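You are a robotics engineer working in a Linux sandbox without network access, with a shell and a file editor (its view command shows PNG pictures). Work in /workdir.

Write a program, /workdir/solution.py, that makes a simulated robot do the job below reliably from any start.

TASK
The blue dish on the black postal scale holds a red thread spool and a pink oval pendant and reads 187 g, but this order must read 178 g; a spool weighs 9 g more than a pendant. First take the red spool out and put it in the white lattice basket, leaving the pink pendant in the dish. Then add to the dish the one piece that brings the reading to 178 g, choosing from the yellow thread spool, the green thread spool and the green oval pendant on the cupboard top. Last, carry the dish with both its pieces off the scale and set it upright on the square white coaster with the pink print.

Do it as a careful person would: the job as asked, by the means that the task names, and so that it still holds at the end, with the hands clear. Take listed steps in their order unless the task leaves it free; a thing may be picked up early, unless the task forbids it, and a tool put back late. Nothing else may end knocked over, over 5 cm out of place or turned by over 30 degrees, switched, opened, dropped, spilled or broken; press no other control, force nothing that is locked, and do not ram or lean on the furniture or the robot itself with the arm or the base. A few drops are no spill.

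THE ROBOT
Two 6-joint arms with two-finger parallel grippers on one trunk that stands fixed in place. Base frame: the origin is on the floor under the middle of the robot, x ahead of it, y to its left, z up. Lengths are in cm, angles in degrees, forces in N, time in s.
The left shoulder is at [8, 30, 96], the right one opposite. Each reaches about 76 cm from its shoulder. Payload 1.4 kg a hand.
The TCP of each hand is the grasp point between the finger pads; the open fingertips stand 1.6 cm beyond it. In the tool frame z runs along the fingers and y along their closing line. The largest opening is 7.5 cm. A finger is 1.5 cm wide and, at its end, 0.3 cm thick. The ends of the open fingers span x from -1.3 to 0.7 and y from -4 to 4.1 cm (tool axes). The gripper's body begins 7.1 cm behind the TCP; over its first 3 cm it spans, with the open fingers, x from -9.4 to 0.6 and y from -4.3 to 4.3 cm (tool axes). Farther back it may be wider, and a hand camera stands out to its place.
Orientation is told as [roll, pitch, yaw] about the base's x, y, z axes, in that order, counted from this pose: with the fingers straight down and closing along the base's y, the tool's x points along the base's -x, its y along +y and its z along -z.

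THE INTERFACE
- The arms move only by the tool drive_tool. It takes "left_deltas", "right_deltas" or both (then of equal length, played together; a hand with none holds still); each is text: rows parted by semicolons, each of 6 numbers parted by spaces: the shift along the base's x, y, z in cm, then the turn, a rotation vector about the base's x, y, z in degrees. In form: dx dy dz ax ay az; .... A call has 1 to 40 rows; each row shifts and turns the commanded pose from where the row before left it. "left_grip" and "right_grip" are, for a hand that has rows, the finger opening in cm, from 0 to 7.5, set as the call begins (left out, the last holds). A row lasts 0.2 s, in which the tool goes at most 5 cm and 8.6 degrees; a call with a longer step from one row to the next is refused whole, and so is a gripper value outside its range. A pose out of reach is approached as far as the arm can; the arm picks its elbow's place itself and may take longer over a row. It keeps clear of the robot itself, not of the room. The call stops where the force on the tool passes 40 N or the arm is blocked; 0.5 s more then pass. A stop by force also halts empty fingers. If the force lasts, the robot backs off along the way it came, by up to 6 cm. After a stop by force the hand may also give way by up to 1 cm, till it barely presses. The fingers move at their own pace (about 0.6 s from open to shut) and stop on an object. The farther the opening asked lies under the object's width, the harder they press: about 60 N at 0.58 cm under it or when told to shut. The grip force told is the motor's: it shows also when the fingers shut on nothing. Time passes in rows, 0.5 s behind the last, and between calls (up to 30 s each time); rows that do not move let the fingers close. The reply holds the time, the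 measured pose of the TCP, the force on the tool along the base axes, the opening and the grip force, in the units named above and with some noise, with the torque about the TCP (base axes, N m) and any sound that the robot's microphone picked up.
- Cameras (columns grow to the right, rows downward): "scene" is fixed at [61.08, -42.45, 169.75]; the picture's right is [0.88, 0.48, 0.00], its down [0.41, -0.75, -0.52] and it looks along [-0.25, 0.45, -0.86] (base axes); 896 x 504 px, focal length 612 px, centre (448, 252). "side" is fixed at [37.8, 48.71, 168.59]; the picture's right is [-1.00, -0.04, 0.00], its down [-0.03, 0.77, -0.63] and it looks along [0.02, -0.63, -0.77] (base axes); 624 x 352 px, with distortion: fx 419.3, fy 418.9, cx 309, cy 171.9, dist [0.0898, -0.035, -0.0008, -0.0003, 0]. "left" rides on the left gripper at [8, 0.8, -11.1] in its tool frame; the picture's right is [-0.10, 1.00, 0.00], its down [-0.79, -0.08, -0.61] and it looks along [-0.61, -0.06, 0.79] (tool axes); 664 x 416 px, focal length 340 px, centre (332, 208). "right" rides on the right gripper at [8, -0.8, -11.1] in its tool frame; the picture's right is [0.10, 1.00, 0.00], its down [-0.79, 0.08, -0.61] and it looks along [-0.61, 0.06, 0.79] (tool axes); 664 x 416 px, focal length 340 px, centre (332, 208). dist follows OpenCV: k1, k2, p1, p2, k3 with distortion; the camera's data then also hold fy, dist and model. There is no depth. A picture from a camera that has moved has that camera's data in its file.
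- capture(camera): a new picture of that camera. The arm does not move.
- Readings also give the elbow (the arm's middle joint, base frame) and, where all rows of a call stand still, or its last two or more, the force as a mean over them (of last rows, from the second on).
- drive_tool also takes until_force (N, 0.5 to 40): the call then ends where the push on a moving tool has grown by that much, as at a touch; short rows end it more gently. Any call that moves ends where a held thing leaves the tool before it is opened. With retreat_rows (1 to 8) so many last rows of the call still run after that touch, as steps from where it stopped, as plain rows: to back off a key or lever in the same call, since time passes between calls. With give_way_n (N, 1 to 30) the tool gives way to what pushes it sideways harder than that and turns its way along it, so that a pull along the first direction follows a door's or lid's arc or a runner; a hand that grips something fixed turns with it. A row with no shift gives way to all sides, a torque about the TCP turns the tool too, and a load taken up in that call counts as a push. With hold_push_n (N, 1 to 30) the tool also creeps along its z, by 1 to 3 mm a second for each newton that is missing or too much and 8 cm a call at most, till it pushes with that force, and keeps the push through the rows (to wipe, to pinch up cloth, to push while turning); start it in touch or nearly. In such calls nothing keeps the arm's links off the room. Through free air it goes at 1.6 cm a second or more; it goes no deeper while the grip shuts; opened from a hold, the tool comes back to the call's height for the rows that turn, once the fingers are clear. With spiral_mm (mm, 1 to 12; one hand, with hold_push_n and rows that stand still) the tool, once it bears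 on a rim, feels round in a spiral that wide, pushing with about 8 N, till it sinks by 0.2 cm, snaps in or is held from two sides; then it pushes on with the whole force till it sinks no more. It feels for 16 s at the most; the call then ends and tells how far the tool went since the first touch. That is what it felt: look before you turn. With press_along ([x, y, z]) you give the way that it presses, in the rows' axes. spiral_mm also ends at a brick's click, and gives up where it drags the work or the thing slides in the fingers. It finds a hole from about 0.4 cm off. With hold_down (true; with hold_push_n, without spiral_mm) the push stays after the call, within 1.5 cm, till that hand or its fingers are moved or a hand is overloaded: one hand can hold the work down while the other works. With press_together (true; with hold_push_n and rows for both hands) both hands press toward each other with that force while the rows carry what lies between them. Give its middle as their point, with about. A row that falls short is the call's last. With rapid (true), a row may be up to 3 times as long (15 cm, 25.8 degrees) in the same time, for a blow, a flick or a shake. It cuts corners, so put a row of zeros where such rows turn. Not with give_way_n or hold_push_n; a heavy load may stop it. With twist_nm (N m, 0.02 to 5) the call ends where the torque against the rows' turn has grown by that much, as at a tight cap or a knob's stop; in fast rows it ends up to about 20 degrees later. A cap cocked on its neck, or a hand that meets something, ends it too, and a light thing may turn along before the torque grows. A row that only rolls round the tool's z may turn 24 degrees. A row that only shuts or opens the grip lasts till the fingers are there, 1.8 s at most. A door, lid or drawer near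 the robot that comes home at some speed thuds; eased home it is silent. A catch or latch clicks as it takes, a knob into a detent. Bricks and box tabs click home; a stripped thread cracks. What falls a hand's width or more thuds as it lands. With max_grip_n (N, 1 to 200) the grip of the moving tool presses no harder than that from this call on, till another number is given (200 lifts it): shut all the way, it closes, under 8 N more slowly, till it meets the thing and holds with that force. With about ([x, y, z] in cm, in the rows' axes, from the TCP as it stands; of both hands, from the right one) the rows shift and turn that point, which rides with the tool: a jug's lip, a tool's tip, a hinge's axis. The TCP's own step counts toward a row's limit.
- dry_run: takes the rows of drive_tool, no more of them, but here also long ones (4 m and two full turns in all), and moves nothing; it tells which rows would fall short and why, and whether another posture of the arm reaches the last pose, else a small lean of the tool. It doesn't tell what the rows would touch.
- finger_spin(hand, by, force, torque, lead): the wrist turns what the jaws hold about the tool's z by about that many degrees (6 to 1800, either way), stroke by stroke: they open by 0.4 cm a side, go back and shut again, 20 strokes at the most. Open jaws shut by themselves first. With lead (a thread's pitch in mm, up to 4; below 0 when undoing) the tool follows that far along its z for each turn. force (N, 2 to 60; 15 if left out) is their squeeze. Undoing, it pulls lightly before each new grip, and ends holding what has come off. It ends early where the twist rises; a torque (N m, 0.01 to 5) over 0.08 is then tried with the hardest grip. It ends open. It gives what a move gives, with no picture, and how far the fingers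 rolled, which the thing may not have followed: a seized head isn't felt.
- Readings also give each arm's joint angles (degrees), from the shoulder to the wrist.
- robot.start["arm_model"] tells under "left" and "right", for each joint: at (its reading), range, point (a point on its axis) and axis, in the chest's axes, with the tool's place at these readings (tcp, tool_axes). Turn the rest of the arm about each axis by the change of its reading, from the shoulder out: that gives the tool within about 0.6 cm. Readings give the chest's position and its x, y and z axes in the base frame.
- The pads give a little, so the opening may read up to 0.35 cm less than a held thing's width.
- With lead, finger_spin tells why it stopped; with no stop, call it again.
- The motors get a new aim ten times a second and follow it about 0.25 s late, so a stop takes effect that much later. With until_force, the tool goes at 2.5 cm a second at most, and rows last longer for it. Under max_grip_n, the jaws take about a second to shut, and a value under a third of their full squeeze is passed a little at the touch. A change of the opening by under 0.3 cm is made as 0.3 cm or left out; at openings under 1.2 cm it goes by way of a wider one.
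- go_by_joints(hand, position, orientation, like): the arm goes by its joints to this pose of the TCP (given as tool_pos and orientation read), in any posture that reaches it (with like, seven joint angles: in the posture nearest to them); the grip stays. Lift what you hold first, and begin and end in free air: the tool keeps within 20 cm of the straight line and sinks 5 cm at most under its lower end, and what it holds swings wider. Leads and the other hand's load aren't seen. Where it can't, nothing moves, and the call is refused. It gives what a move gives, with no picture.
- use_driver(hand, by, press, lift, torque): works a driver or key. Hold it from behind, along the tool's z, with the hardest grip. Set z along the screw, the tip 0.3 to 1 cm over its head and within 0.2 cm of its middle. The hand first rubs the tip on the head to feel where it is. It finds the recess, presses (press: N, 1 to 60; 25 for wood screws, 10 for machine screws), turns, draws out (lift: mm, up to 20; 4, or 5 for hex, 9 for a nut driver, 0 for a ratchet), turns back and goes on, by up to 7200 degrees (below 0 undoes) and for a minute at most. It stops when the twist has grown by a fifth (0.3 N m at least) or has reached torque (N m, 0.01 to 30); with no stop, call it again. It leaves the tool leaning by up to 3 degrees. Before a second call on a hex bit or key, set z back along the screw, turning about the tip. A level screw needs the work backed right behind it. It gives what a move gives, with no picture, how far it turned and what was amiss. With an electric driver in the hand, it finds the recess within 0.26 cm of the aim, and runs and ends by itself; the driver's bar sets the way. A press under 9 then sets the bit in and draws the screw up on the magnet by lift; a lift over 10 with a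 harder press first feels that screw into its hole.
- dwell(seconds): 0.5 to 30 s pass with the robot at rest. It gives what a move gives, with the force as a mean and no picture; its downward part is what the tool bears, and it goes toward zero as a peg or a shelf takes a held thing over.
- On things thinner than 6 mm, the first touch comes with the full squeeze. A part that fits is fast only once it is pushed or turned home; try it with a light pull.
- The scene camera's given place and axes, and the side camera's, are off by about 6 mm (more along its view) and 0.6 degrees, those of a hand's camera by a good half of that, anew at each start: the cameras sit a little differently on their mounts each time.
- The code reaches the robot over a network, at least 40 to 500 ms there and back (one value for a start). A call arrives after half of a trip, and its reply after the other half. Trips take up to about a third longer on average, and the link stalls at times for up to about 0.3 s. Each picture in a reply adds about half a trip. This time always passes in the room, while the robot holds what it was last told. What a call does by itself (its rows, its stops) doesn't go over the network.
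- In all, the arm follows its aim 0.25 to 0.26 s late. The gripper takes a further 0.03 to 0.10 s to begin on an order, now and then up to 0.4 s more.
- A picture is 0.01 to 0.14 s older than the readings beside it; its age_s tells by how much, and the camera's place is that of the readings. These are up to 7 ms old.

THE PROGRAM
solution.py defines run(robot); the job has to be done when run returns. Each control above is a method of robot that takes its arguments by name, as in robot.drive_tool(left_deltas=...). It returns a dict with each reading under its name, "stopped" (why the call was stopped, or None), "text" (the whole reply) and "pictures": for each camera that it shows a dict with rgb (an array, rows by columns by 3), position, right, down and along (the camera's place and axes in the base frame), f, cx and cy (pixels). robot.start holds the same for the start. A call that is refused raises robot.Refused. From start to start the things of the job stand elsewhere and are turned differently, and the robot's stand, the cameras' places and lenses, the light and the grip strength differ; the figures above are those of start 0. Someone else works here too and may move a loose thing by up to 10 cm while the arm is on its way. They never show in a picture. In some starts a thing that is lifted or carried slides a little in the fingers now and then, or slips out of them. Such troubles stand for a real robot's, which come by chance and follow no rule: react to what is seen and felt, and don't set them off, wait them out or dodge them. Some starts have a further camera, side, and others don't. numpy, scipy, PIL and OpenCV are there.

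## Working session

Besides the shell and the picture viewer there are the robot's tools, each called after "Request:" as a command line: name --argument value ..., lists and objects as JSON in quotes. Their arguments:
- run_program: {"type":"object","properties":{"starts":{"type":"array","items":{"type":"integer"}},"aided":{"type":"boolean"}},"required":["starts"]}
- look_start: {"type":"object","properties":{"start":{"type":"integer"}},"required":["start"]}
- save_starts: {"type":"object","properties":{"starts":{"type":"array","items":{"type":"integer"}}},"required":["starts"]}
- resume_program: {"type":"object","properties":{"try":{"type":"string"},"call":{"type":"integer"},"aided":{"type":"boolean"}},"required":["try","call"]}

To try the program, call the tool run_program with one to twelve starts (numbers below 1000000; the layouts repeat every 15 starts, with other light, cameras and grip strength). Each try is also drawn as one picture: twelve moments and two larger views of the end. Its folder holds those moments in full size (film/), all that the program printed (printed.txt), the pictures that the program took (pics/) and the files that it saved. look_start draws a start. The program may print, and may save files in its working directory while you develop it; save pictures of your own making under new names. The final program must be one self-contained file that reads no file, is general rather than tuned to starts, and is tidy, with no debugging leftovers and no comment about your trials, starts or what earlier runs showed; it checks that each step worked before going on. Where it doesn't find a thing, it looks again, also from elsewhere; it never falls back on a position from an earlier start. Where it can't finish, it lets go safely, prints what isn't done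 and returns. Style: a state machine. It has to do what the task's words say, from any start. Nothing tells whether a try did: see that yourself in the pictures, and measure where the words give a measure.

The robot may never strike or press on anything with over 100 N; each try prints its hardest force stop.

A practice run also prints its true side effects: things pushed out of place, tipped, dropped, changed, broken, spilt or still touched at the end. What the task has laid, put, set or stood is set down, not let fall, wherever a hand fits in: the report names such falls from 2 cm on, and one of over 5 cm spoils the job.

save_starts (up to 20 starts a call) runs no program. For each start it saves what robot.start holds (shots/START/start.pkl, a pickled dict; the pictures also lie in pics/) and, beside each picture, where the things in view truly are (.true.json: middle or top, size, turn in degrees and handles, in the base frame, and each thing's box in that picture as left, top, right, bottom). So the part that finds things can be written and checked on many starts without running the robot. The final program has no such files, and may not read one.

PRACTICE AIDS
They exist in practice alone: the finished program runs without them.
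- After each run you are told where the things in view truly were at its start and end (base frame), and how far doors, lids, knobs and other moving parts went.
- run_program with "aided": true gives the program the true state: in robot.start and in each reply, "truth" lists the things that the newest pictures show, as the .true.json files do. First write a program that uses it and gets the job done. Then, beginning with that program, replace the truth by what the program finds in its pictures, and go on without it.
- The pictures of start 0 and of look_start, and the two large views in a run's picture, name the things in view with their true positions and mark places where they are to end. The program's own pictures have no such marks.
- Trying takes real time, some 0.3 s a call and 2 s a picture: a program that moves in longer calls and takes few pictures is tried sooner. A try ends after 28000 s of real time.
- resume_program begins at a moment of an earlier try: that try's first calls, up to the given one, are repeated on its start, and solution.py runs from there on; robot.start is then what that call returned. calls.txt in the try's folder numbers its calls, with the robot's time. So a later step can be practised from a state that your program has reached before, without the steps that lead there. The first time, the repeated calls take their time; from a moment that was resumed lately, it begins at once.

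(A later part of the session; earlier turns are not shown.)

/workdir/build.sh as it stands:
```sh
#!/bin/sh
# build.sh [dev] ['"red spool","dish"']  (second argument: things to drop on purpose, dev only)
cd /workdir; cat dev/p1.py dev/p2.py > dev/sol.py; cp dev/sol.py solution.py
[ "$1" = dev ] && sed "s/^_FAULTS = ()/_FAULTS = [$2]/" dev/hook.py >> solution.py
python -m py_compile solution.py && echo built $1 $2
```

```bash
cd /workdir && sed -n 1,520p dev/p2.py
```

```text
# ---------------------------------------------------------------------------- the arms

class Setback(Exception):
    """A step didn't work."""


def aimed(heading, tilt=0.0, roll=0.0):
    """A hand whose fingers point down, swung ahead by the tilt and to the left by the roll."""
    return yaw(heading) @ turn([roll, 0, 0]) @ turn([0, -tilt, 0]) @ np.diag([-1.0, 1.0, -1.0])


def above(tool, rise):
    """The tool raised in the plane of its pads."""
    way = UP - tool.R[:, 1] * tool.R[2, 1]
    return tool.shifted(rise * way / way[2])


def angle_between(a, b):
    return float(np.linalg.norm(turn_vector(a.R @ b.R.T)))


class Chain:
    """An arm's joints."""

    def __init__(self, model, chest):
        moving = np.linalg.norm(model["axis"], axis=1) > 0.5
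        self.home, self.limits = np.array(model["at"])[moving], np.array(model["range"])[moving]
        self.points = chest.place(np.array(model["point"])[moving])
        self.axes = unit(np.array(model["axis"])[moving]) @ chest.R.T
        self.tool = chest @ Pose(np.array(model["tcp"]), np.array(model["tool_axes"]).T)

    def forward(self, angles):
        """The tool's pose at these joint angles, and how it goes with each of them."""
        link, points, axes = upright([0, 0, 0]), [], []
        for point, axis, R in zip(self.points, self.axes,
                                  turn(self.axes * (angles - self.home)[:, None])):
            points.append(link.place(point))
            axes.append(link.R @ axis)
            link = link @ Pose(point - R @ point, R)
        tool = link @ self.tool
        return tool, np.c_[np.radians(np.cross(axes, tool.p - points)), axes].T

    def reaches(self, goal, spare):
        """Whether the tool gets to the goal with so many degrees to spare in each joint."""
        angles, weights = self.home, np.repeat([1.0, 0.3], 3)
        for _ in range(20):
            tool, slopes = self.forward(angles)
            error = weights * np.r_[goal.p - tool.p, turn_vector(goal.R @ tool.R.T)]
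            if np.linalg.norm(error) < 0.05:
                return bool((abs(angles - self.limits.mean(1)) < np.ptp(self.limits, axis=1) / 2
                             - spare).all())
            slopes = weights[:, None] * slopes
            step = np.linalg.solve(slopes.T @ slopes + 1e-4 * np.eye(6), slopes.T @ error)
            angles = angles + step * min(1.0, 25 / abs(step).max())
        return False


TRAVEL = TOP + 13.0             # the TCP's height when an empty hand goes from place to place
FOLDED = 20.0                   # its distance from the arm's foot when the arm is parked
TOUCH = 20.0                    # N, well beyond the joints' friction


class Arm:
    """One arm. Its poses are the readings, corrected by what its camera has shown."""

    def __init__(self, robot, side):
        start = robot.start
        self.robot, self.side = robot, side
        chest = Pose(np.array(start["chest position"]), np.array(start["chest axes"]).T)
        self.chain = Chain(start["arm_model"][side], chest)
        self.base = self.chain.points[0] * [1, 1, 0]
        self._take(start)
        self.twist, self.rise, self.trued = np.eye(3), 0.0, False
        self.wound = np.zeros(6)            # how far the command has run ahead on the way down
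        self.fence = -np.inf                # the least y at which the hand and the wrist work
        self.told_mount = self.reading.inverse() @ camera_of(start["pictures"][side])
        self.mount, self.mount_share = self.told_mount, 0.6
        self._find_fingers(start["pictures"][side])

    def _take(self, reply):
        angles = Rotation.from_euler("xyz", reply[f"{self.side}_orientation"], degrees=True)
        self.reading = Pose(np.array(reply[f"{self.side}_tool_pos"]), angles.as_matrix() @ aimed(0))
        self.opening = reply[f"{self.side}_grip_width"]

    def _find_fingers(self, picture):
        """Learn how the camera sits on the hand from where it sees the fingers."""
        view = View(picture)
        seen = fit(view, lambda eye: finger_outline(self.opening),
                   view.camera @ self.told_mount.inverse(), [0.35] * 6, 0.9)
        if seen and seen.share > self.mount_share:
            self.mount, self.mount_share = seen.pose.inverse() @ view.camera, seen.share

    def azimuth(self, point):
        return bearing(point - self.base)

    def _error(self, point):
        facing = yaw(self.azimuth(point))
        return facing @ self.twist @ facing.T

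    @property
    def tool(self):
        return self.reading.turned(self._error(self.reading.p)).shifted(self.rise * UP)

    def _as_read(self, pose):
        return pose.turned(self._error(pose.p).T).shifted(-self.rise * UP)

    def true_tilt(self, seen):
        """Learn the readings' error from a thing known to stand upright. Gives its new pose."""
        in_tool, facing = self.tool.inverse() @ seen, yaw(self.azimuth(self.reading.p))
        self.twist, self.trued = facing.T @ righting(seen.axis) @ facing @ self.twist, True
        return self.tool @ in_tool

    def true_height(self, seen, sunk):
        """Likewise from a thing that seems to have sunk so far into what it rests on."""
        self.rise += sunk
        return seen.shifted(sunk * UP)

    def reaches(self, pose, spare=1.5):
        """Whether the arm gets to this pose with so many cm to spare."""
        farther = pose.shifted(spare * level(self.azimuth(pose.p)))
        return self.chain.reaches(self._as_read(farther), 3.0)

    def aloft(self, pose, z=TRAVEL):
        """The pose above this one, swung outward as far as the arm needs to get there."""
        across = level(self.azimuth(pose.p) - 90)
        for tilt in range(0, 31, 3):
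            raised = pose.at_height(max(z, pose.p[2])).turned(turn(tilt * across))
            if self.reaches(raised):
                return raised
        return pose.at_height(max(z, pose.p[2])).shifted(-3 * level(self.azimuth(pose.p)))

    def look(self):
        picture = self.robot.capture(camera=self.side)["pictures"][self.side]
        self.reading = camera_of(picture) @ self.told_mount.inverse()
        if self.opening > WIDE - 0.2 and self.mount_share < 0.9:
            self._find_fingers(picture)
        return View(picture, self.tool @ self.mount).without_hand(self.tool, self.opening)

    def _drive(self, rows, opening=None, **options):
        options[f"{self.side}_deltas"] = "; ".join(" ".join(f"{v:.4f}" for v in row) for row in rows)
        if opening is not None and abs(opening - self.opening) > 0.3:
            options[f"{self.side}_grip"] = opening
        reply = self.robot.drive_tool(**options)
        self._take(reply)
        return reply["stopped"]

    def _way(self, pose):
        """The shift and turn from the present reading to this one."""
        return np.r_[pose.p - self.reading.p, turn_vector(pose.R @ self.reading.R.T)]

    @staticmethod
    def _rows(way, pace):
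        """Rows that go this way, starting and ending slowly."""
        length = max(np.linalg.norm(way[:3]), np.linalg.norm(way[3:]) / 2)
        count = int(np.clip(np.ceil(np.pi / 2 * length / pace), 1, 40))
        shares = np.sin(np.pi * (np.arange(count) + 0.5) / count)
        return np.outer(shares / shares.sum(), way)

    def go(self, goal, pace=3.5, opening=None):
        way, self.wound = self._way(self._as_read(goal)) - self.wound, np.zeros(6)
        stopped = self._drive(self._rows(way, pace), opening)
        if stopped:
            raise Setback(f"the {self.side} arm was stopped: {stopped}")

    def settle(self, goal, pace=2.5):
        """Go to the goal, and make up for what the joints' friction leaves undone."""
        for _ in range(4):
            self.go(goal, pace)
            if np.linalg.norm(self.tool.p - goal.p) < 0.6:
                return
        if np.linalg.norm(self.tool.p - goal.p) > 1.5:
            raise Setback(f"the {self.side} arm fell short")

    def lower(self, start, goal, finest=0.4):
        """Come down this line in steps, each of which makes up for the drift of the last.

        It ends early where the hand or its load comes to rest on something.
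        """
        stalls = 0
        while stalls < 3 and self.tool.p[2] > goal.p[2] + finest / 2:
            z = self.tool.p[2]
            step = np.clip((z - goal.p[2]) / 2, finest, 3.0)
            here, there = (start.toward(goal, share) for share in np.interp(
                [z, z - step], [goal.p[2], start.p[2] + 1e-6], [1.0, 0.0]))
            aim = self._as_read(there.shifted(0.3 * (self.tool.p - here.p)).at_height(z - step))
            stopped = self._drive(self._rows(self._way(aim), 1.0), until_force=TOUCH)
            if stopped and "force" not in stopped:
                raise Setback(f"the {self.side} arm was stopped: {stopped}")
            stalls = stalls + 1 if self.tool.p[2] > z - step / 4 else 0
            self.wound = np.zeros(6) if stopped else self.wound + self._way(aim)

    def ease(self):
        """Stop pressing on what the hand has come to rest on."""
        if np.linalg.norm(self.wound[:3]) > 0.6:
            self.go(self.tool, pace=1.0)

    def grip(self, opening):
        self._drive(np.zeros((1, 6)), opening)

    def climb(self):
        if self.tool.p[2] < TRAVEL - 1.5:
            self.go(self.aloft(self.tool), pace=2.5)

    def _folded(self, azimuth):
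        return Pose(self.base + FOLDED * level(azimuth) + TRAVEL * UP, aimed(azimuth, 22))

    @property
    def parked(self):
        return gap(self.tool.p, self.base) < FOLDED + 2

    def travel(self, goal, opening=None):
        """Go there at travelling height. A folded arm first swings round to face the goal."""
        self.climb()
        if self.parked:
            self.go(self._folded(self.azimuth(goal.p)))
        self.go(goal, opening=opening)

    def leave_start(self):
        """Draw the right hand back from the cupboard before it rises, as a lamp hangs above it."""
        if self.side == "right":
            self.go(self._folded(0).at_height(self.tool.p[2] + 1.5))
        self.park()

    def park(self):
        self.climb()
        for azimuth in (self.azimuth(self.tool.p), 0 if self.side == "right" else 15):
            if gap(self.tool.p, self._folded(azimuth).p) > 2:
                self.go(self._folded(azimuth), opening=WIDE)

    def viewpoint(self, target):
        """A pose from which the camera looks down on the target about as steeply as it can."""
        ray = turn([0, -21, 0]) @ UP
        options = []
        for spin in (0,) if self.side == "right" else (0, 45, 90):
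            for outward in range(0, 50, 4):
                azimuth = self.azimuth(target)
                R = turn(outward * level(azimuth - 90)) @ aimed(azimuth + spin, spin / 6)
                eye, down = R @ self.mount.p, R @ ray
                spot = eye + down * (target[2] - TRAVEL - eye[2]) / down[2]
                options.append((lean(-down) + spin / 7, Pose(target - spot, R)))
        return self.cheapest(options)

    def cheapest(self, options, rise=0.0, onward=lambda pose: [pose], spares=(2.0, 1.0, 0.3)):
        """Of (cost, pose) options, the cheapest that the arm reaches, also from so far above.

        It has to reach one of the poses that it may go on to from there, too.
        """
        poses = [pose for _, pose in sorted(options, key=lambda option: option[0])
                 if min(pose.p[1], pose.place(WRIST)[1]) > self.fence]
        for spare in spares:
            for pose in poses:
                if (self.reaches(pose.shifted(rise * UP), spare) and self.reaches(pose, spare)
                        and any(self.reaches(later, spare) for later in onward(pose))):
                    return pose
        raise Setback(f"the {self.side} arm doesn't reach there")


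# ---------------------------------------------------------------------------- the cupboard top

BEARERS = (SCALE, COASTER, BASKET, DISH)            # each may stand on those before it
PENDANTS = (GREEN_PENDANT, PINK_PENDANT)


class World:
    """Where the things were last seen."""

    def __init__(self):
        self.poses = {}
        self.handled = set()        # the things that have been lifted

    def top(self, kind, points, margin=0.0):
        pose = self.poses[kind]
        local = (points - pose.p) @ yaw(bearing(pose.R[:, 0]))
        return pose.p[2] + kind.top(local[..., 0], local[..., 1], margin)

    def covers(self, kind, point, margin=0.0):
        return kind in self.poses and np.isfinite(self.top(kind, point, margin))

    def encloses(self, bearer, point):
        """Whether the point is inside the bearer's wall. Outside the dish's, it is under the rim."""
        return self.covers(bearer, point, -1.2 if bearer is DISH else -BASKET_WALL)

    def holds(self, bearer, kind):
        return kind in self.poses and self.encloses(bearer, self.poses[kind].place(kind.middle))

    def is_near(self, bearer, kind, margin):
        return self.covers(bearer, self.poses[kind].p, margin)

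    def ground(self, kind, point, margin=0.0):
        """The height at which a thing would rest at this place."""
        if kind is DISH and SCALE not in self.poses:
            return TOP + SCALE.floor
        below = BEARERS[:BEARERS.index(kind)] if kind in BEARERS else BEARERS
        return max([TOP] + [self.poses[bearer].p[2] + bearer.floor for bearer in below
                            if self.covers(bearer, point, margin)])

    def contents(self, bearer):
        return [kind for kind in self.poses
                if bearer in (DISH, BASKET) and kind not in BEARERS and self.holds(bearer, kind)]

    def put(self, kind, pose):
        """Note a thing's new pose. What it holds goes along."""
        for piece in self.contents(kind):
            old = self.poses[kind]
            swing = (bearing(pose.R[:, 0]) - bearing(old.R[:, 0]) + 90) % 180 - 90
            change = upright(pose.p, swing if kind is BASKET else 0) @ upright(old.p).inverse()
            self.poses[piece] = change @ self.poses[piece]
        self.poses[kind] = pose
        if kind is DISH:
            self.poses.setdefault(SCALE, upright(pose.p).at_height(TOP))

    def lowest(self, places, shape, kinds, margin):
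        """How low a shape's origin can come down at each of these places."""
        points = places[:, None] + shape
        tops = np.full(points.shape[:2], TOP)
        for kind in kinds:
            tops = np.maximum(tops, self.top(kind, points, margin))
        return (tops - shape[:, 2]).max(axis=1)

    def between(self, kinds, a, b):
        """Whether any of these things stands between the two points."""
        ray = np.linspace(a, b, 60)
        return any((self.top(kind, ray, 0.1) > ray[:, 2]).any() for kind in kinds)

    def besides(self, kind):
        return [other for other in self.poses if other is not kind and other not in self.contents(kind)]


def around(point, reach):
    return point[:2] + np.array([[-reach], [reach]])


def scattered(poses):
    """The poses, and more of them around the first."""
    return poses + [pose.shifted(offset) for pose in poses[:1] for offset in ring(1.6, 0, 6)]


def lying(pose):
    return 55 < lean(pose.axis) < 125


def tumbled_spools(place):
    """The poses of a spool that leans or lies on its side at this place."""
    return [pinned(SPOOL.middle, place.p + rise * UP, yaw(angle) @ turn([0, tilt, 0]))
            for tilt, rise, angles in ((0, 2.15, [0]), (35, 2.4, range(0, 360, 60)),
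                                       (90, 1.5, range(0, 180, 30)))
            for angle in angles]


def at_rest(kind, pose):
    """The pose made exactly upright or level, if it nearly is."""
    off = lean(pose.axis)
    excess = off if off < 5 else off - 90 if abs(off - 90) < 20 else 0.0
    level_out = turn(unit(np.cross(pose.axis, UP)) * excess)
    return pinned(kind.middle, pose.place(kind.middle), level_out @ pose.R)


def underside(kind, pose):
    return pose.place(kind.hull)[:, 2].min()


def along_ray(view, kind, pose, foot):
    """The pose slid along the camera's ray till the thing rests at this height."""
    ray = pose.place(kind.height * UP) - view.camera.p
    return pose.shifted(ray * (foot - underside(kind, pose)) / ray[2])


class Eyes:
    """Finds things in pictures and notes them in the world."""

    def __init__(self, robot, world):
        self.robot, self.world = robot, world
        self.cameras = [name for name in ("scene", "side") if name in robot.start["pictures"]]
        self.hints = {}

    def fixed_views(self):
        for name in self.cameras:
            yield View(self.robot.capture(camera=name)["pictures"][name])

    def from_afar(self, view, kind):
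        """The pose of a large thing in a fixed camera's picture, or None."""
        foot = TOP + (SCALE.height if kind is DISH else 0)
        seen = best_fit(view, kind, outline_places(view, kind, foot, AREA),
                        [3, 3, 2, 0.6, 0.6, 10], 0.7, least_shown=0.6)
        if seen:
            pose = seen.pose.turned(righting(seen.pose.axis))
            return along_ray(view, kind, pose, self.world.ground(kind, pose.p))
        return None

    def survey(self):
        """Note the large things, and where the small ones seem to be."""
        found, self.hints = set(), {}
        for view in self.fixed_views():
            for kind in BEARERS:
                pose = None if kind in found else self.from_afar(view, kind)
                if pose:
                    self.world.put(kind, pose)
                    found.add(kind)
            for kind in (SPOOL, *PENDANTS):
                back = self._face_down(view, kind)
                places = colour_places(view, kind, self.world.ground)[:3]
                self.hints.setdefault(kind, []).extend(places + [back.pose] if back else places)

    def _large_fit(self, view, kind, doubt, least_shown):
        """Fit a large thing where it was last seen or, failing that, anywhere in the picture."""
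        known, near = self.world.poses.get(kind), None
        if known:
            seeds = [known] + outline_places(view, kind, known.p[2], around(known.p, 4))
            near = best_fit(view, kind, scattered(seeds), doubt, 1.0, least_shown)
            if kind is SCALE or near and near.share > 0.75:
                return near
        for foot in (TOP + SCALE.floor, TOP) if kind is DISH else (TOP,):
            area = around(view.on_level(view.centre - [0, 80], foot), 22)
            far = best_fit(view, kind, scattered(outline_places(view, kind, foot, area)), doubt, 1.0, 0.35)
            if far and far.share > (0.75 if far.shown > 0.55 else 0.92):
                return far
        return near

    def _sight_large(self, arm, view, kind, least_shown):
        rise, tilt = (0.5, 1.5) if arm.trued else (1.2, 4.0)
        seen = self._large_fit(view, kind, [2, 2, rise, tilt, tilt, 10], least_shown)
        if kind is DISH and arm.trued and not (seen and seen.share > 0.7):
            aslant = self._large_fit(view, kind, [2, 2, 1.5, 12, 12, 10], least_shown)
            if aslant and lean(aslant.pose.axis) > 6 and (not seen or aslant.share > seen.share + 0.15):
                return aslant.pose
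        if not seen:
            return None
        feet = [self.world.ground(kind, seen.pose.p, margin) for margin in (-1.5, 1.5)]
        foot = min(feet, key=lambda z: abs(z - seen.pose.p[2]))
        if kind is SCALE or seen.shown < 0.55 or seen.share < 0.7:
            return along_ray(view, kind, seen.pose.turned(righting(seen.pose.axis)), foot)
        pose = arm.true_tilt(seen.pose)
        return arm.true_height(pose, foot - pose.p[2])

    def _small_fit(self, view, kind, near):
        """Fit a small thing that rests flat or, failing that, in any way."""
        world, known = self.world, self.world.poses.get(kind)
        if kind.hue:
            places = colour_places(view, kind, world.ground)
        else:
            basket = world.poses[BASKET].p
            places = outline_places(view, kind, basket[2] + BASKET_FLOOR, around(basket, 4.5))
        places = [pose for pose in places[:4] + [known] * bool(known) + self.hints.get(kind, [])[:2]
                  if near is None or gap(pose.p, near) < 14]
        flat = best_fit(view, kind, places, [2, 2, 0.25, 1, 1, 20], 0.7)
        if not kind.hue or flat and flat.share > 0.7:
            return flat
        if kind is SPOOL:
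            places += [pose for place in scattered(places[:3]) for pose in tumbled_spools(place)]
        fallen = best_fit(view, kind, places, [2, 2, 0.7, 12, 12, 20], 0.7, pivot=kind.middle)
        return fallen if not flat or fallen and fallen.merit > flat.merit + 0.15 else flat

    def _face_down(self, view, kind):
        """A pendant that was handled may show its back: a disc that is gold, with no gold round it."""
        if kind not in PENDANTS or kind not in self.world.handled:
            return None
        gold = view.coloured(PENDANT_BACK.hue)
        for place in colour_places(view, PENDANT_BACK, self.world.ground)[:5]:
            rise, tilt = (0.7, 12) if self.world.covers(DISH, place.p) else (0.25, 1.5)
            seen = best_fit(view, PENDANT_BACK, [place], [2, 2, rise, tilt, tilt, 20], 0.7, 0.55)
            if seen:
                disc, beyond = (view.shape(seen.pose.place(PENDANT_BACK.hull * [size, size, 1]))
                                & (view.hidden == 0) for size in (1.0, 1.7))
                if gold[disc > 0].mean() > 0.8 and gold[beyond > disc].mean() < 0.15:
                    return seen
        return None

    def _sight_small(self, arm, view, kind, least_shown, near):
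        seen, world = self._small_fit(view, kind, near) or self._face_down(view, kind), self.world
        if not seen or seen.shown < least_shown:
            return None
        pose = at_rest(kind, seen.pose)
        pose = with_loop(view, pose) if kind in PENDANTS else pose
        middle = pose.place(kind.middle)
        if kind in TAPES:
            return along_ray(view, kind, pose, world.ground(kind, middle))
        sunk = world.ground(kind, middle) - underside(kind, pose)
        if near is None and abs(sunk) < 1 and not any(world.covers(b, middle) for b in (DISH, BASKET)):
            return arm.true_height(pose, sunk)
        return pose

    def sight(self, arm, view, kind, least_shown=0.45, near=None):
        """Find a thing in a hand's view, note it, and true the arm by it."""
        view.camera = arm.tool @ arm.mount
        if kind is not DISH and DISH in self.world.poses:
            view = view.without_dish(self.world.poses[DISH], look_into=kind not in BEARERS)
        if kind in BEARERS:
            pose = self._sight_large(arm, view, kind, least_shown)
        else:
            pose = self._sight_small(arm, view, kind, least_shown, near)
        if pose:
            self.world.put(kind, pose)
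        return bool(pose)

    def sight_neighbours(self, arm, view, kind):
        """Note what stands near a thing and could be in the hand's way."""
        place = self.world.poses[kind].p
        if kind not in BEARERS and not self.world.holds(DISH, kind) and self.world.is_near(SCALE, kind, 6.0):
            self.sight(arm, view, SCALE)
        for other in (PINK_PENDANT,) if self.world.holds(DISH, kind) else SPARE_SPOOLS:
            self.sight(arm, view, other, near=place)

    def in_goal(self, arm, view, errand):
        """Whether a patch of the thing's colour, or else its outline, shows inside its goal."""
        return (any(self.world.encloses(errand.goal, place.p)
                    for place in colour_places(view, errand.thing, self.world.ground))
                or self.sight(arm, view, errand.thing) and self.world.holds(errand.goal, errand.thing))


# ---------------------------------------------------------------------------- grasps

PAD = np.array([-0.1, 0.0, 0.8])            # the middle between the pads, in the tool frame


def spool_grasps(pose, azimuth):
    middle = pose.place(SPOOL.middle)
    if not lying(pose):
        neck = middle + (SPOOL_HEIGHT / 2 - 0.85) * np.sign(pose.axis[2]) * pose.axis
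```

```bash
cd /workdir && sed -n 521,1010p dev/p2.py
```

```text
        return [(abs(tilt - 32) / 10 + abs(swing) / 15 + 8 * abs(level(azimuth + swing + 90) @ pose.axis),
                 pinned(PAD, neck, aimed(azimuth + swing, tilt)))
                for swing in range(-45, 46, 15) for tilt in range(12, 49, 4)]
    grasps = []
    for quarter in range(4):                # the odd ones take it by its ends
        heading = bearing(pose.axis) + 90 * quarter
        cost = abs((heading - azimuth + 180) % 360 - 180) / 60 + quarter % 2
        grasps += [(cost + abs(tilt - 10) / 20 + abs(roll) / 12,
                    pinned(PAD, middle, aimed(heading, tilt, roll))) for tilt in range(-10, 46, 5)
                   for roll in ((0,) if quarter % 2 else range(-30, 31, 10))]
    return grasps


def pendant_grasps(pose, azimuth):
    grasps = []
    for swing in range(-90, 91, 10):
        off_loop = abs((azimuth + swing - bearing(pose.R[:, 0])) % 180 - 90)
        for tilt in range(0, 41, 4):
            grasp = pinned([0, 0, 1.25], pose.p, aimed(azimuth + swing, tilt))
            tips = grasp.place(finger_points(FINGER[:1, 0]))[:, 2].min()
            grasps.append((abs(tilt - 8) / 10 + abs(swing) / 30 + max(0, 45 - off_loop) / 3,
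                           grasp.shifted((pose.p[2] - tips) * UP)))
    return grasps


def dish_grasps(pose, azimuth):
    depth, grasps = 1.9, []
    radius = DISH_RIM - DISH_WALL / 2 - depth * np.tan(np.radians(DISH_SLOPE))
    for swing in range(-100, 21, 10):
        inward = azimuth + swing - bearing(pose.R[:, 0])
        wall = -radius * level(inward) + (DISH_HEIGHT - depth) * UP
        for tilt in (16, 24, 32, 40):
            grasps.append((abs(swing + 20) / 20 + tilt / 10,
                           pose @ pinned(PAD, wall, aimed(inward + 90, tilt, -DISH_SLOPE))))
    return grasps


@dataclass(frozen=True, eq=False)
class Errand:
    thing: Kind
    goal: Kind
    grasps: Callable        # (thing's pose, the arm's azimuth) -> (cost, tool pose) options
    thinnest: float         # the least opening of fingers that hold it
    room: float             # by which they open wider than the thing to go round it
    slack: float            # and to let it go
    standoff: float         # height above the grasp from which the hand comes straight down
    spots: np.ndarray       # where it may be set, in the goal's frame
    swings: tuple           # turns about the vertical between grasp and release

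    def span(self, pose, grasp):
        """How wide the thing is between the fingers."""
        return 1.0 if self.thing is DISH else np.ptp(grasp.local(pose.place(self.thing.hull))[:, 1])

    def opening(self, pose, grasp):
        return min(self.span(pose, grasp) + self.room, WIDE)

    def __str__(self):
        return f"the {self.thing.name} {'on' if self.goal is COASTER else 'in'} the {self.goal.name}"


DISH_SPOTS = np.vstack([ring(radius, 0, 24) for radius in np.arange(0.25, 2.6, 0.25)])
FILLINGS = tuple(Errand(kind, DISH, pendant_grasps, 2.8, 2.0, 0.95, 2.5,
                        DISH_SPOTS, range(-120, 121, 10)) for kind in PENDANTS)
ERRANDS = (
    Errand(SPOOL, BASKET, spool_grasps, 1.1, 1.4, 1.05, 3.0,
           grid(*(BASKET_HALF - BASKET_WALL - SPOOL_RADIUS - 0.05), 0.1), range(-60, 61, 10)),
    FILLINGS[0],
    Errand(DISH, COASTER, dish_grasps, SHUT, 3.0, 3.0, 3.5,
           np.zeros((1, 3)), range(-24, 25, 6)))


def steadied(options, earlier, degrees):
    """The options, each dearer by one for so many degrees that it differs from an earlier plan."""
    if earlier is None:
        return options
    return [(cost + (angle_between(pose, earlier) + 5 * gap(pose.p, earlier.p)) / degrees, pose)
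            for cost, pose in options]


def plan_grasp(world, arm, errand, earlier=None):
    """The grasp that keeps the open hand best clear of all else, and the thing in its view."""
    pose, others, options = world.poses[errand.thing], world.besides(errand.thing), []
    for cost, grasp in errand.grasps(pose, arm.azimuth(pose.p)):
        opening = errand.opening(pose, grasp)
        hand = hand_points(opening) @ grasp.R.T
        lifts = np.array([world.lowest(grasp.p[None], hand, others, margin)[0]
                          for margin in (0.1, 0.4, 0.7, 1.0)]) - grasp.p[2]
        pads = grasp.place([on_finger(PAD, opening, side) for side in (-1, 1)])
        if lifts[0] < 0.6 and not world.between(others, *pads):
            eye = above(grasp, errand.standoff).place(CAMERA_PLACE)
            cost += 3 * world.between(others, pose.place(errand.thing.middle), eye)
            options.append((cost + np.clip(lifts - 0.05, 0, 1) @ [8, 3, 2, 1],
                            grasp.shifted(max(0, lifts[0] - 0.2) * UP)))
    options = steadied(options, earlier, 60)
    if errand.thing is not DISH:
        return arm.cheapest(options, errand.standoff)
    hover = world.poses[errand.goal].p + (errand.standoff + errand.goal.floor) * UP
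    return arm.cheapest(options, errand.standoff, lambda grasp: [
        upright(hover, swing) @ grasp.shifted(-pose.p) for swing in errand.swings[1:-1]],
        spares=(3.0, 2.0, 1.0, 0.3))


def plan_release(world, arm, errand, held, attitude, earlier):
    """The tool pose that sets the held thing lowest and freest in its goal.

    held: the thing's pose in the tool frame; attitude: its orientation when it was at rest;
    earlier: the last plan, if any, which isn't given up for a trifle.
    """
    goal = world.poses[errand.goal]
    contents = [kind for kind in world.contents(errand.goal) if kind is not errand.thing]
    azimuth, spots = arm.azimuth(goal.p), goal.place(errand.spots)
    middle = held.place(errand.thing.middle)
    body, hand = held.place(errand.thing.hull) - middle, hand_points(arm.opening + errand.slack) - middle
    hand = hand[hand[:, 2] > -6]
    tippable = errand.thing in PENDANTS or lying(Pose(spots[0], attitude))
    options = []
    for swing in errand.swings:
        for tip in range(0, 41, 5) if tippable else (0,):
            R = turn(tip * level(azimuth - 90)) @ yaw(swing) @ attitude @ held.R.T
            askew = abs((bearing(R[:, 1]) - 90 - azimuth + 180) % 360 - 180)
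            if errand.thing is not DISH and (askew > 45 or not arm.reaches(
                    Pose(goal.p - 2 * level(azimuth) + 5 * UP, R), spare=0.3)):
                continue
            walls = world.lowest(spots, body @ R.T, [errand.goal], 0.0)
            heights = [np.maximum(walls, world.lowest(spots, body @ R.T, contents, margin))
                       for margin in np.arange(-0.1, 0.6, 0.1)]
            crowding = np.minimum(heights - heights[0], 1.0).mean(axis=0)
            costs = 2 * heights[0] + crowding + 0.02 * np.linalg.norm(errand.spots, axis=1)
            best = np.argsort(costs)[:60]
            fingers = world.lowest(spots[best], hand @ R.T, world.besides(errand.thing), 0.15)
            rest = np.maximum(heights[0][best], fingers)
            costs = costs[best] + 3 * (rest - heights[0][best]) + tip / 60
            costs += abs(swing) / 30 if errand.thing is DISH else askew / 150
            options += [(costs[k], Pose(np.r_[spots[best[k], :2], rest[k]] - R @ middle, R))
                        for k in np.argsort(costs)[:12]]
    return arm.cheapest(steadied(options, earlier, 100), max(errand.standoff, errand.goal.height))


# ---------------------------------------------------------------------------- the job

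class State(Enum):
    SURVEY = auto()         # park the arms and look from the fixed cameras
    CHOOSE = auto()         # take the next errand and the arm for it
    CHECK = auto()          # look at its goal from close by: is the thing there?
    SEARCH = auto()         # find the thing
    APPROACH = auto()       # bring the hand above it
    GRASP = auto()          # take hold of it and lift it
    CARRY = auto()          # bring it above the goal
    RELEASE = auto()        # set it down
    RECOVER = auto()        # after a setback: empty the hand safely
    FINISH = auto()
    END = auto()


SWEEP = [np.array([x, y, TOP]) for x in (53, 39) for y in (0, 14, -15, 28)]
SETBACKS = 10               # that are borne before giving up
LAMP_SIDE = 6.0             # farther than this to the right of the basket, the lamp is in the arm's way


class Job:
    def __init__(self, robot):
        self.robot, self.world = robot, World()
        self.eyes = Eyes(robot, self.world)
        self.arms = [Arm(robot, side) for side in ("right", "left")]
        self.arm, self.todo = self.arms[0], list(ERRANDS)
        self.checked_with = self.grasp = self.release = self.held = self.attitude = None
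        self.setbacks = self.rounds = 0
        self.started = self.placed = False

    @property
    def errand(self):
        return self.todo[0]

    def run(self):
        steps = {State.SURVEY: self.survey, State.CHOOSE: self.choose, State.CHECK: self.check,
                 State.SEARCH: self.search, State.APPROACH: self.approach, State.GRASP: self.take,
                 State.CARRY: self.carry, State.RELEASE: self.set_down,
                 State.RECOVER: self.recover, State.FINISH: self.finish}
        state = State.SURVEY
        while state is not State.END:
            try:
                state = steps[state]()
            except (Setback, self.robot.Refused) as setback:
                print(f"{state.name}: {setback}")
                self.setbacks += 1
                state = State.RECOVER if self.setbacks < SETBACKS + 3 else State.END
        for errand in self.todo:
            print(f"Not done: {errand}.")

    # -- looking

    def use_arm_for(self, *points):
        """Take the arm that has to reach least far, but don't change arms for a trifle."""
        self.arm = min(self.arms, key=lambda arm: max(gap(arm.base, p) for p in points)
                       - 2 * (arm is self.arm))
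        for arm in self.arms:
            if arm is not self.arm:
                arm.park()

    def see(self, kind, view=None):
        """Whether the hand's camera finds this thing. What it stands in is noted first."""
        view = view or self.arm.look()
        for bearer in (DISH, BASKET) if kind not in BEARERS else ():
            if self.world.holds(bearer, kind):
                self.eyes.sight(self.arm, view, bearer)
        return self.eyes.sight(self.arm, view, kind)

    def look_at(self, point):
        self.arm.travel(self.arm.viewpoint(point), opening=WIDE)
        return self.arm.look()

    def find(self, kind):
        """Look at each place where the thing may be, then all over the top."""
        known = [self.world.poses[kind]] if kind in self.world.poses else []
        places = [pose.p + kind.middle for pose in known + self.eyes.hints.get(kind, [])] + SWEEP
        for k, place in enumerate(places):
            if all(gap(place, tried) > 3 for tried in places[:k]):
                if gap(self.arm.base, place) > 60:
                    self.use_arm_for(place)
                try:
                    view = self.look_at(place)
                except Setback:
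                    continue
                if self.see(kind, view):
                    return
        raise Setback(f"the {kind.name} wasn't found")

    def again(self, state):
        """Repeat a step because a thing has moved, but not for ever."""
        self.rounds += 1
        if self.rounds > 6:
            raise Setback(f"the hand doesn't come into line for {self.errand}")
        return state

    def done(self):
        self.todo.pop(0)
        return State.CHOOSE

    def feel(self, thinnest):
        if self.arm.opening < thinnest:
            raise Setback(f"the {self.errand.thing.name} isn't in the fingers")

    def see_held(self, view):
        """Note how the thing sits in the fingers, and return the view without it."""
        arm, thing = self.arm, self.errand.thing
        self.feel(self.errand.thinnest)
        doubts = ((0.2, 4, 0.8), (0.6, 10, 1.5)) if thing is DISH else ((0.03, 0.5, 0.15), (0.5, 8, 0.8))
        for shift, tilt, reach in doubts:
            seen = best_fit(view, thing, [arm.tool @ self.held], [shift] * 3 + [tilt] * 3, reach,
                            least_shown=0.2, pivot=self.held.local(PAD))
            if seen:
                self.held = arm.tool.inverse() @ seen.pose
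                break
        self.world.put(thing, arm.tool @ self.held)
        return view.without(view.shape((arm.tool @ self.held).place(thing.hull)))

    def see_goal(self, least_shown):
        """Look at the held thing and past it. Tells whether the goal shows."""
        view, goal = self.see_held(self.arm.look()), self.errand.goal
        if not self.eyes.sight(self.arm, view, goal, least_shown):
            return False
        for kind in self.world.contents(goal):
            if kind is not self.errand.thing:
                self.eyes.sight(self.arm, view, kind, least_shown=0.6)
        return True

    # -- the states

    def survey(self):
        for arm in self.arms:
            if self.started:
                arm.park()
            else:
                arm.leave_start()
        self.started = True
        self.eyes.survey()
        if BASKET in self.world.poses:
            right = self.arms[0]
            right.fence = max(right.fence, self.world.poses[BASKET].p[1] - LAMP_SIDE)
        return State.CHOOSE

    def choose(self):
        if not self.todo:
            return State.FINISH
        world, thing, goal = self.world, self.errand.thing, self.errand.goal
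        self.rounds = 0
        for kind in (DISH, goal):
            if kind not in world.poses:
                self.find(kind)
        seen = [world.poses[thing]] if thing in world.poses else self.eyes.hints[thing][:1]
        self.use_arm_for(world.poses[goal].p, *(pose.p for pose in seen))
        return State.CHECK

    def check(self):
        errand, world, arm = self.errand, self.world, self.arm
        shown = DISH if errand.thing is DISH and world.is_near(COASTER, DISH, 5.0) else errand.goal
        for _ in range(2):
            place = world.poses[shown].p + shown.middle
            view = self.look_at(place)
            if not self.see(shown, view):
                del world.poses[shown]
                raise Setback(f"the {shown.name} isn't where it was")
            if gap(place, world.poses[shown].p) < 3:
                break
        placed, self.placed = self.placed, False
        if errand.thing in world.handled and (self.on_coaster(view) if errand.thing is DISH
                                              else self.eyes.in_goal(arm, view, errand)):
            return self.done()
        if placed:
            raise Setback(f"{errand} doesn't show")
        for kind in {BASKET: TAPES, DISH: (PINK_PENDANT,), COASTER: SPARE_SPOOLS}[errand.goal]:
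            world.poses.pop(kind, None)
            self.eyes.sight(arm, view, kind, near=place)
        self.checked_with = arm
        return State.SEARCH

    def on_coaster(self, view):
        """Whether the dish stands on the coaster. Pieces that lie beside it become errands."""
        world = self.world
        self.eyes.sight(self.arm, view, COASTER, least_shown=0.55)
        dish = world.poses[DISH]
        for errand in FILLINGS:
            world.poses.pop(errand.thing, None)
            if (not self.eyes.in_goal(self.arm, view, errand) and errand.thing in world.poses
                    and errand not in self.todo):
                self.todo.append(errand)
        return gap(dish.p, world.poses[COASTER].p) < 1.8 and lean(dish.axis) < 6

    def search(self):
        thing = self.errand.thing
        self.find(thing)
        if thing in self.world.handled and thing is not DISH and self.world.holds(self.errand.goal, thing):
            return self.done()
        return State.APPROACH

    def approach(self):
        errand, world = self.errand, self.world
        self.use_arm_for(world.poses[errand.thing].p, world.poses[errand.goal].p)
        if self.arm is not self.checked_with:
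            return self.again(State.CHECK)
        arm = self.arm
        planned = plan_grasp(world, arm, errand)
        back = (TRAVEL - planned.p[2]) / planned.axis[2]
        arm.travel(arm.aloft(planned.shifted(back * planned.axis)),
                   opening=errand.opening(world.poses[errand.thing], planned))
        view = arm.look()
        if not self.see(errand.thing, view):
            raise Setback(f"the {errand.thing.name} isn't where it was")
        self.eyes.sight_neighbours(arm, view, errand.thing)
        self.grasp = plan_grasp(world, arm, errand, planned)
        if gap(self.grasp.p, planned.p) > 3 or angle_between(self.grasp, planned) > 30:
            return self.again(State.APPROACH)
        arm.go(arm.aloft(above(self.grasp, errand.standoff)),
               opening=errand.opening(world.poses[errand.thing], self.grasp))
        return State.GRASP

    def take(self):
        arm, errand, world = self.arm, self.errand, self.world
        thing = errand.thing
        for last in (False, True):
            hover = above(self.grasp, errand.standoff)
            if last:
                arm.lower(hover, self.grasp.shifted(-(0.6 if thing in PENDANTS else 0) * UP))
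            else:
                arm.lower(arm.aloft(hover), hover, finest=1.0)
            before = world.poses[thing].place(thing.middle)
            lost = not self.see(thing) and not last and thing not in world.handled
            self.grasp = self.grasp.shifted(world.poses[thing].place(thing.middle) - before)
            off = self.grasp.local(arm.tool.p if last else above(arm.tool, -errand.standoff).p)
            if lost or (abs(off) > ([0.5, 0.6, 0.6] if last else 2.0)).any():
                arm.go(above(arm.tool, errand.standoff + 1), pace=1.5)
                return self.again(State.APPROACH)
        pose = world.poses[thing]
        self.attitude = pose.R if lying(pose) else righting(pose.axis) @ pose.R
        self.held = arm.tool.shifted(-off[1] * self.grasp.R[:, 1]).inverse() @ pose
        arm.grip(0.0)
        if not errand.thinnest <= arm.opening <= errand.span(pose, self.grasp) + 0.5:
            self.let_go(errand.opening(pose, self.grasp))
            return self.again(State.APPROACH)
        self.grasp, self.release = arm.tool, None
        world.handled.add(thing)
        arm.go(arm.tool.shifted(errand.standoff * UP), pace=1.0)
        self.see_held(arm.look())
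        return State.CARRY

    def entry(self):
        """Poses on the way down: clear of the goal's wall at its rim, then above the spot."""
        goal, resting = self.world.poses[self.errand.goal], self.release @ self.held
        depth = max(goal.p[2] + self.errand.goal.height - underside(self.errand.thing, resting), 3.0)
        inward = (goal.p - resting.p) * [1, 1, 0]
        inward *= min(1.0, 1.0 / (np.linalg.norm(inward) + 1e-6))
        return self.release.shifted(depth * UP + inward), self.release.shifted((depth - 1.7) * UP)

    def plan_release(self):
        self.release = plan_release(self.world, self.arm, self.errand, self.held, self.attitude,
                                    self.release)

    def lifted(self, pose, z):
        """The pose raised to this height. The dish stays level, a piece may be swung for reach."""
        return pose.at_height(max(z, pose.p[2])) if self.errand.thing is DISH else self.arm.aloft(pose, z)

    def carry_to(self, end):
        """Carry the held thing to above this pose, just high enough to clear all on the way."""
        arm, thing = self.arm, self.errand.thing
        begin = arm.tool.turned(righting((arm.tool @ self.held).axis)) if thing is DISH else arm.tool
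        shape = np.vstack([self.held.place(thing.hull), hand_points(arm.opening)])
        z = 1.5 + max(self.world.lowest(pose.p[None], shape @ pose.R.T, self.world.besides(thing), 1.5)[0]
                      for pose in (begin.toward(end, share) for share in np.linspace(0, 1, 16)))
        z, pace, width = max(z, end.p[2]), 1.5 if thing is DISH else 2.5, arm.opening
        for pose in (begin, end):
            arm.settle(self.lifted(pose, z), pace)
            self.feel(min(width / 2, self.errand.thinnest))

    def line_up(self, pose):
        """Bring the held thing over this pose without going up or down. Gives the pose aimed at."""
        over = self.lifted(pose, self.arm.tool.p[2]).at_height(self.arm.tool.p[2])
        self.arm.go(over, pace=1.5)
        return over

    def carry(self):
        self.plan_release()
        planned = self.release
        self.carry_to(self.entry()[0])
        if not self.see_goal(least_shown=0.25):
            goal = self.errand.goal
            places = (self.eyes.from_afar(view, goal) for view in self.eyes.fixed_views())
            pose = next((pose for pose in places if pose), None)
            if pose and gap(pose.p, self.world.poses[goal].p) > 3:
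                self.world.put(goal, pose)
                return self.again(State.CARRY)
            if goal is not COASTER:
                raise Setback(f"the {goal.name} doesn't show past the hand")
        self.plan_release()
        if gap(self.release.p, planned.p) > 3 or angle_between(self.release, planned) > 30:
            return self.again(State.CARRY)
        return State.RELEASE

    def set_down(self):
        arm, errand, world = self.arm, self.errand, self.world
        rim = self.entry()[0]
        arm.lower(self.line_up(rim), rim, finest=1.0)
        before = world.poses[errand.goal].p
        self.see_goal(least_shown=0.4)
        if gap(world.poses[errand.goal].p, before) > 1.5:
            return self.again(State.CARRY)
        self.plan_release()
        rim, inside = self.entry()
        if angle_between(rim, arm.tool) > 4 or gap(rim.p, arm.tool.p) > 0.7:
            self.line_up(rim)
        arm.lower(rim, inside, finest=0.8)
        arm.lower(inside, self.release)
        self.let_go(arm.opening + errand.slack)
        self.placed = True
        return State.CHECK

    def let_go(self, opening):
        arm, errand = self.arm, self.errand
        arm.ease()
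        self.world.put(errand.thing, arm.tool @ self.held)
        arm.grip(opening)
        self.held = None
        arm.go(above(arm.tool, errand.standoff + 1), pace=1.0)
        arm.climb()

    def recover(self):
        """Put a held thing back or, if that has failed too, straight down."""
        arm, world = self.arm, self.world
        if self.held:
            thing, pose = self.errand.thing, arm.tool @ self.held
            fall = (underside(thing, pose) - world.ground(thing, pose.p)) * UP
            if arm.opening > SHUT:
                origin, self.grasp = self.grasp, None
                if origin:
                    self.carry_to(origin)
                spot = origin or arm.tool.shifted(-fall)
                arm.lower(spot, spot)
                self.let_go(arm.opening + self.errand.slack)
            else:
                world.put(thing, pose.shifted(-fall).turned(righting(pose.axis)))
        self.held, self.placed = None, False
        return State.SURVEY if self.setbacks < SETBACKS else State.FINISH

    def finish(self):
        for arm in self.arms:
            arm.park()
        return State.END


def run(robot):
    Job(robot).run()
```

```bash
cd /workdir && cat dev/hook.py; ls runs; cat dev/sum.sh; cat dev/lg.sh
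```

```text
# ============================ DEV HOOK (not part of the final program)
import pickle, time
np.set_printoptions(precision=2, suppress=True, linewidth=200)
_L = open("log.txt", "w"); _S = dict(n=0, truth={}, im=None, state="")
_D = []
def _log(*a): print(*a, file=_L, flush=True)
_NAMES = {"dish": "blue bead dish", "scale": "postal scale", "basket": "white basket", "coaster": "pink inked coaster", "red spool": "thread spool",
          "green pendant": "green resin pendant", "pink pendant": "pink resin pendant", "purple tape": "purple paper tape", "pink tape": "pink paper tape"}
class _Robot:
    def __init__(s, r): s.r = r; s.start = r.start; s.Refused = r.Refused; s.calls = 0
    def capture(s, camera):
        d = s.r.capture(camera=camera); s.calls += 1; _S["n"] += 1; _S["truth"] = d.get("truth") or []
        _S["name"] = "v%03d_%s" % (_S["n"], camera); _S["im"] = d["pictures"][camera]["rgb"].copy(); _S["cap"] = d
        _log("#%d capture" % s.calls, _S["name"]); return d
    def drive_tool(s, **k):
        d = s.r.drive_tool(**k); s.calls += 1; side = "left" if "left_deltas" in k else "right"
        rows = np.array([r.split() for r in k[side + "_deltas"].split(";")], float)
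        _S["last"] = d
        _log("#%d t%.1f" % (s.calls, d["clock"]), side[0], len(rows), "d", rows.sum(0)[:3], "%.0fdeg" % np.linalg.norm(rows.sum(0)[3:]), "->", np.array(d[side + "_tool_pos"]), "F", d[side + "_force"], "w", d[side + "_grip_width"], d[side + "_grasp_force"],
             {a: b for a, b in k.items() if "deltas" not in a} or "", d["stopped"] or "", [l for l in d["text"].split("\n") if "reach" in l or "sound" in l or "heard" in l] or "")
        return d
def _draw(view, kind, pose, col):
    for c in kind.outline(pose.local(view.camera.p)):
        uv = view.project(pose.place(c.points))
        for u in uv[view.shows(uv)]: cv2.circle(_S["im"], tuple((u * 16).astype(int).tolist()), 11, col, -1, cv2.LINE_AA, 4)
_best_fit = best_fit
def best_fit(view, kind, seeds, doubt, reach, least_shown=0.3, pivot=np.zeros(3)):
    r = _best_fit(view, kind, seeds, doubt, reach, least_shown, pivot)
    if r:
        _draw(view, kind, r.pose, (255, 255, 0)); m = r.pose.place(kind.middle)
        T = [t for t in _S["truth"] if t["name"] == _NAMES.get(kind.name)]
        t = min(T, key=lambda t: gap(np.array(t["centre"]), m)) if T else None
        _log("   fit", kind.name, r.pose.p, "lean %.1f share %.2f shown %.2f" % (lean(r.pose.axis), r.share, r.shown), *(("err", m - t["centre"], "true tilt", t["tilt"]) if t else ()))
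    else:
        fs = [f for f in (fit(view, kind.outline, p, doubt, reach, pivot) for p in seeds) if f]; f = max(fs, key=lambda f: f.merit, default=None)
        if f: _draw(view, kind, f.pose, (255, 0, 0))
        _log("   NOFIT", kind.name, len(seeds), *((f.pose.p, "share %.2f shown %.2f" % (f.share, f.shown)) if f else ()))
    im = _S["im"].copy(); cv2.putText(im, _S["name"] + " " + _S["state"], (4, 14), 0, 0.5, (0, 255, 255), 1)
    cv2.imwrite(_S["name"] + ".jpg", im[:, :, ::-1]); return r
_look = Arm.look
def _look2(self):
    v = _look(self); j = _S["job"]
    pickle.dump(dict(cap=_S["cap"], tool=(self.tool.p, self.tool.R), mount=(self.mount.p, self.mount.R), opening=self.opening, state=_S["state"], trued=self.trued,
                     held=j.held and (j.held.p, j.held.R), world={k.name: (p.p, p.R) for k, p in j.world.poses.items()}), open(_S["name"] + ".pkl", "wb"))
    return v
Arm.look = _look2
_true_h = Arm.true_height
def _true_h2(self, seen, sunk):
    r = _true_h(self, seen, sunk); _log("   twist", turn_vector(self.twist), "rise %.2f" % self.rise); return r
Arm.true_height = _true_h2
def _wrap(name):
    f = getattr(Job, name)
    def g(self):
        _S["state"] = name; _S["job"] = self; _log("==", name, self.todo[0] if self.todo else "", "cpu %.1f" % time.process_time())
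        try: return f(self)
        except Exception as e: _log("!!", repr(e)); raise
    setattr(Job, name, g)
for _n in "survey choose search approach take carry set_down check recover finish".split(): _wrap(_n)
def _say(f, tag):
    def g(world, arm, *a):
        p = f(world, arm, *a); _log("   plan", tag, p.p, "heading %.0f az %.0f lean %.0f" % (bearing(p.R[:, 1]) - 90, arm.azimuth(p.p), lean(-p.axis)),
                                    *(("held", a[1].p, turn_vector(a[1].R @ aimed(0)), "foot", (p @ a[1]).p - world.poses[a[0].goal].p) if tag == "release" else ())); return p
    return g
plan_grasp, plan_release = _say(plan_grasp, "grasp"), _say(plan_release, "release")
_lower = Arm.lower
def _lower2(self, start, goal, finest=0.4):
    _lower(self, start, goal, finest); _log("   lowered, off", self.tool.p - goal.p, "%.1fdeg" % angle_between(self.tool, goal))
Arm.lower = _lower2
_FAULTS = ()
def _faults(robot):
    rng = np.random.default_rng(int(abs(sum(robot.start["pictures"]["scene"]["position"])) * 1000)); left = set(_FAULTS); carry_to = Job.carry_to
    def dropping(self, end):
        thing, arm = self.errand.thing, self.arm
        if thing.name in left:
            left.discard(thing.name); share = rng.uniform(0, 0.8); z = max(arm.tool.p[2], end.p[2] + (0 if thing is DISH else 1.5))
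            arm.settle(arm.aloft(arm.tool, z)); mid = arm.aloft(arm.tool.toward(end, share).at_height(z), z)
            if thing is not DISH: mid = mid.turned(turn(rng.uniform(0, 30) * level(arm.azimuth(mid.p) - 90)))
            arm.settle(mid); arm.grip(arm.opening + 1.2); arm._drive(np.zeros((4, 6))); arm.grip(0.0); _log("!! DROPPED", thing.name, "%.2f" % share, arm.tool.p)
            raise Setback("dropped")
        return carry_to(self, end)
    Job.carry_to = dropping
    if "noside" in left: del robot.start["pictures"]["side"]
    carry = Job.carry
    def moving(self):
        goal = self.errand.goal
        if "move " + goal.name in left:
            left.discard("move " + goal.name); d = rng.uniform(3, 10) * level(rng.uniform(0, 360))
            self.world.put(goal, self.world.poses[goal].shifted(d)); _log("!! MOVED belief of", goal.name, d)
        return carry(self)
    Job.carry = moving
def run(robot):
    _faults(robot)
    Job(_Robot(robot)).run()
002_start0
003_start0
004_start0
005_start0
006_start0
006_start1
006_start2
006_start3
007_start1
007_start4
007_start5
007_start6
007_start7
007_start9
008_start10
008_start11
008_start12
008_start13
008_start14
008_start20
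009_start10
009_start21
009_start22
010_start24
010_start25
010_start26
010_start27
010_start28
010_start29
010_start30
010_start31
010_start32
011_start33
011_start34
011_start35
011_start36
011_start37
011_start39
011_start40
011_start41
011_start42
011_start43
011_start44
011_start45
012_start24
012_start25
012_start26
012_start27
013_start10
013_start21
013_start25
013_start26
013_start29
013_start30
014_start46
014_start47
014_start48
014_start49
014_start50
014_start51
015_start24
015_start25
015_start26
015_start27
017_start10
017_start21
017_start25
017_start30
018_start10
018_start25
018_start30
019_start25
019_start26
019_start29
019_start31
020_start150001
020_start150003
020_start15010
020_start300009
020_start450004
020_start600013
020_start750000
020_start900014
021_start25
021_start26
021_start33
021_start34
#!/bin/sh
# sum.sh RUNPREFIX : one line per try: states passed, held poses, troubles
for r in /workdir/runs/$1*; do echo "$(basename $r): $(grep '^== ' $r/log.txt | cut -d' ' -f2 | cut -c1-3 | tr '\n' ' ')"; grep '^!!' $r/log.txt | cut -c1-200
echo "   $(grep 'plan release' $r/log.txt | sed 's/.*held \(\[[^]]*\]\).*/\1/' | tr -s ' ' | tr '\n' ' ' | cut -c1-230)"; done
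#!/bin/sh
# lg.sh RUN : the log without drive lines (except stops)
grep -v '^#[0-9]* t' /workdir/runs/$1/log.txt | grep -v '^#[0-9]* capture' | grep -v '   twist' | cut -c1-170
grep 'stopped' /workdir/runs/$1/log.txt | cut -c1-260
```

```bash
cd /workdir && ./build.sh dev '"green pendant"'
```

```text
built dev "green pendant"
```

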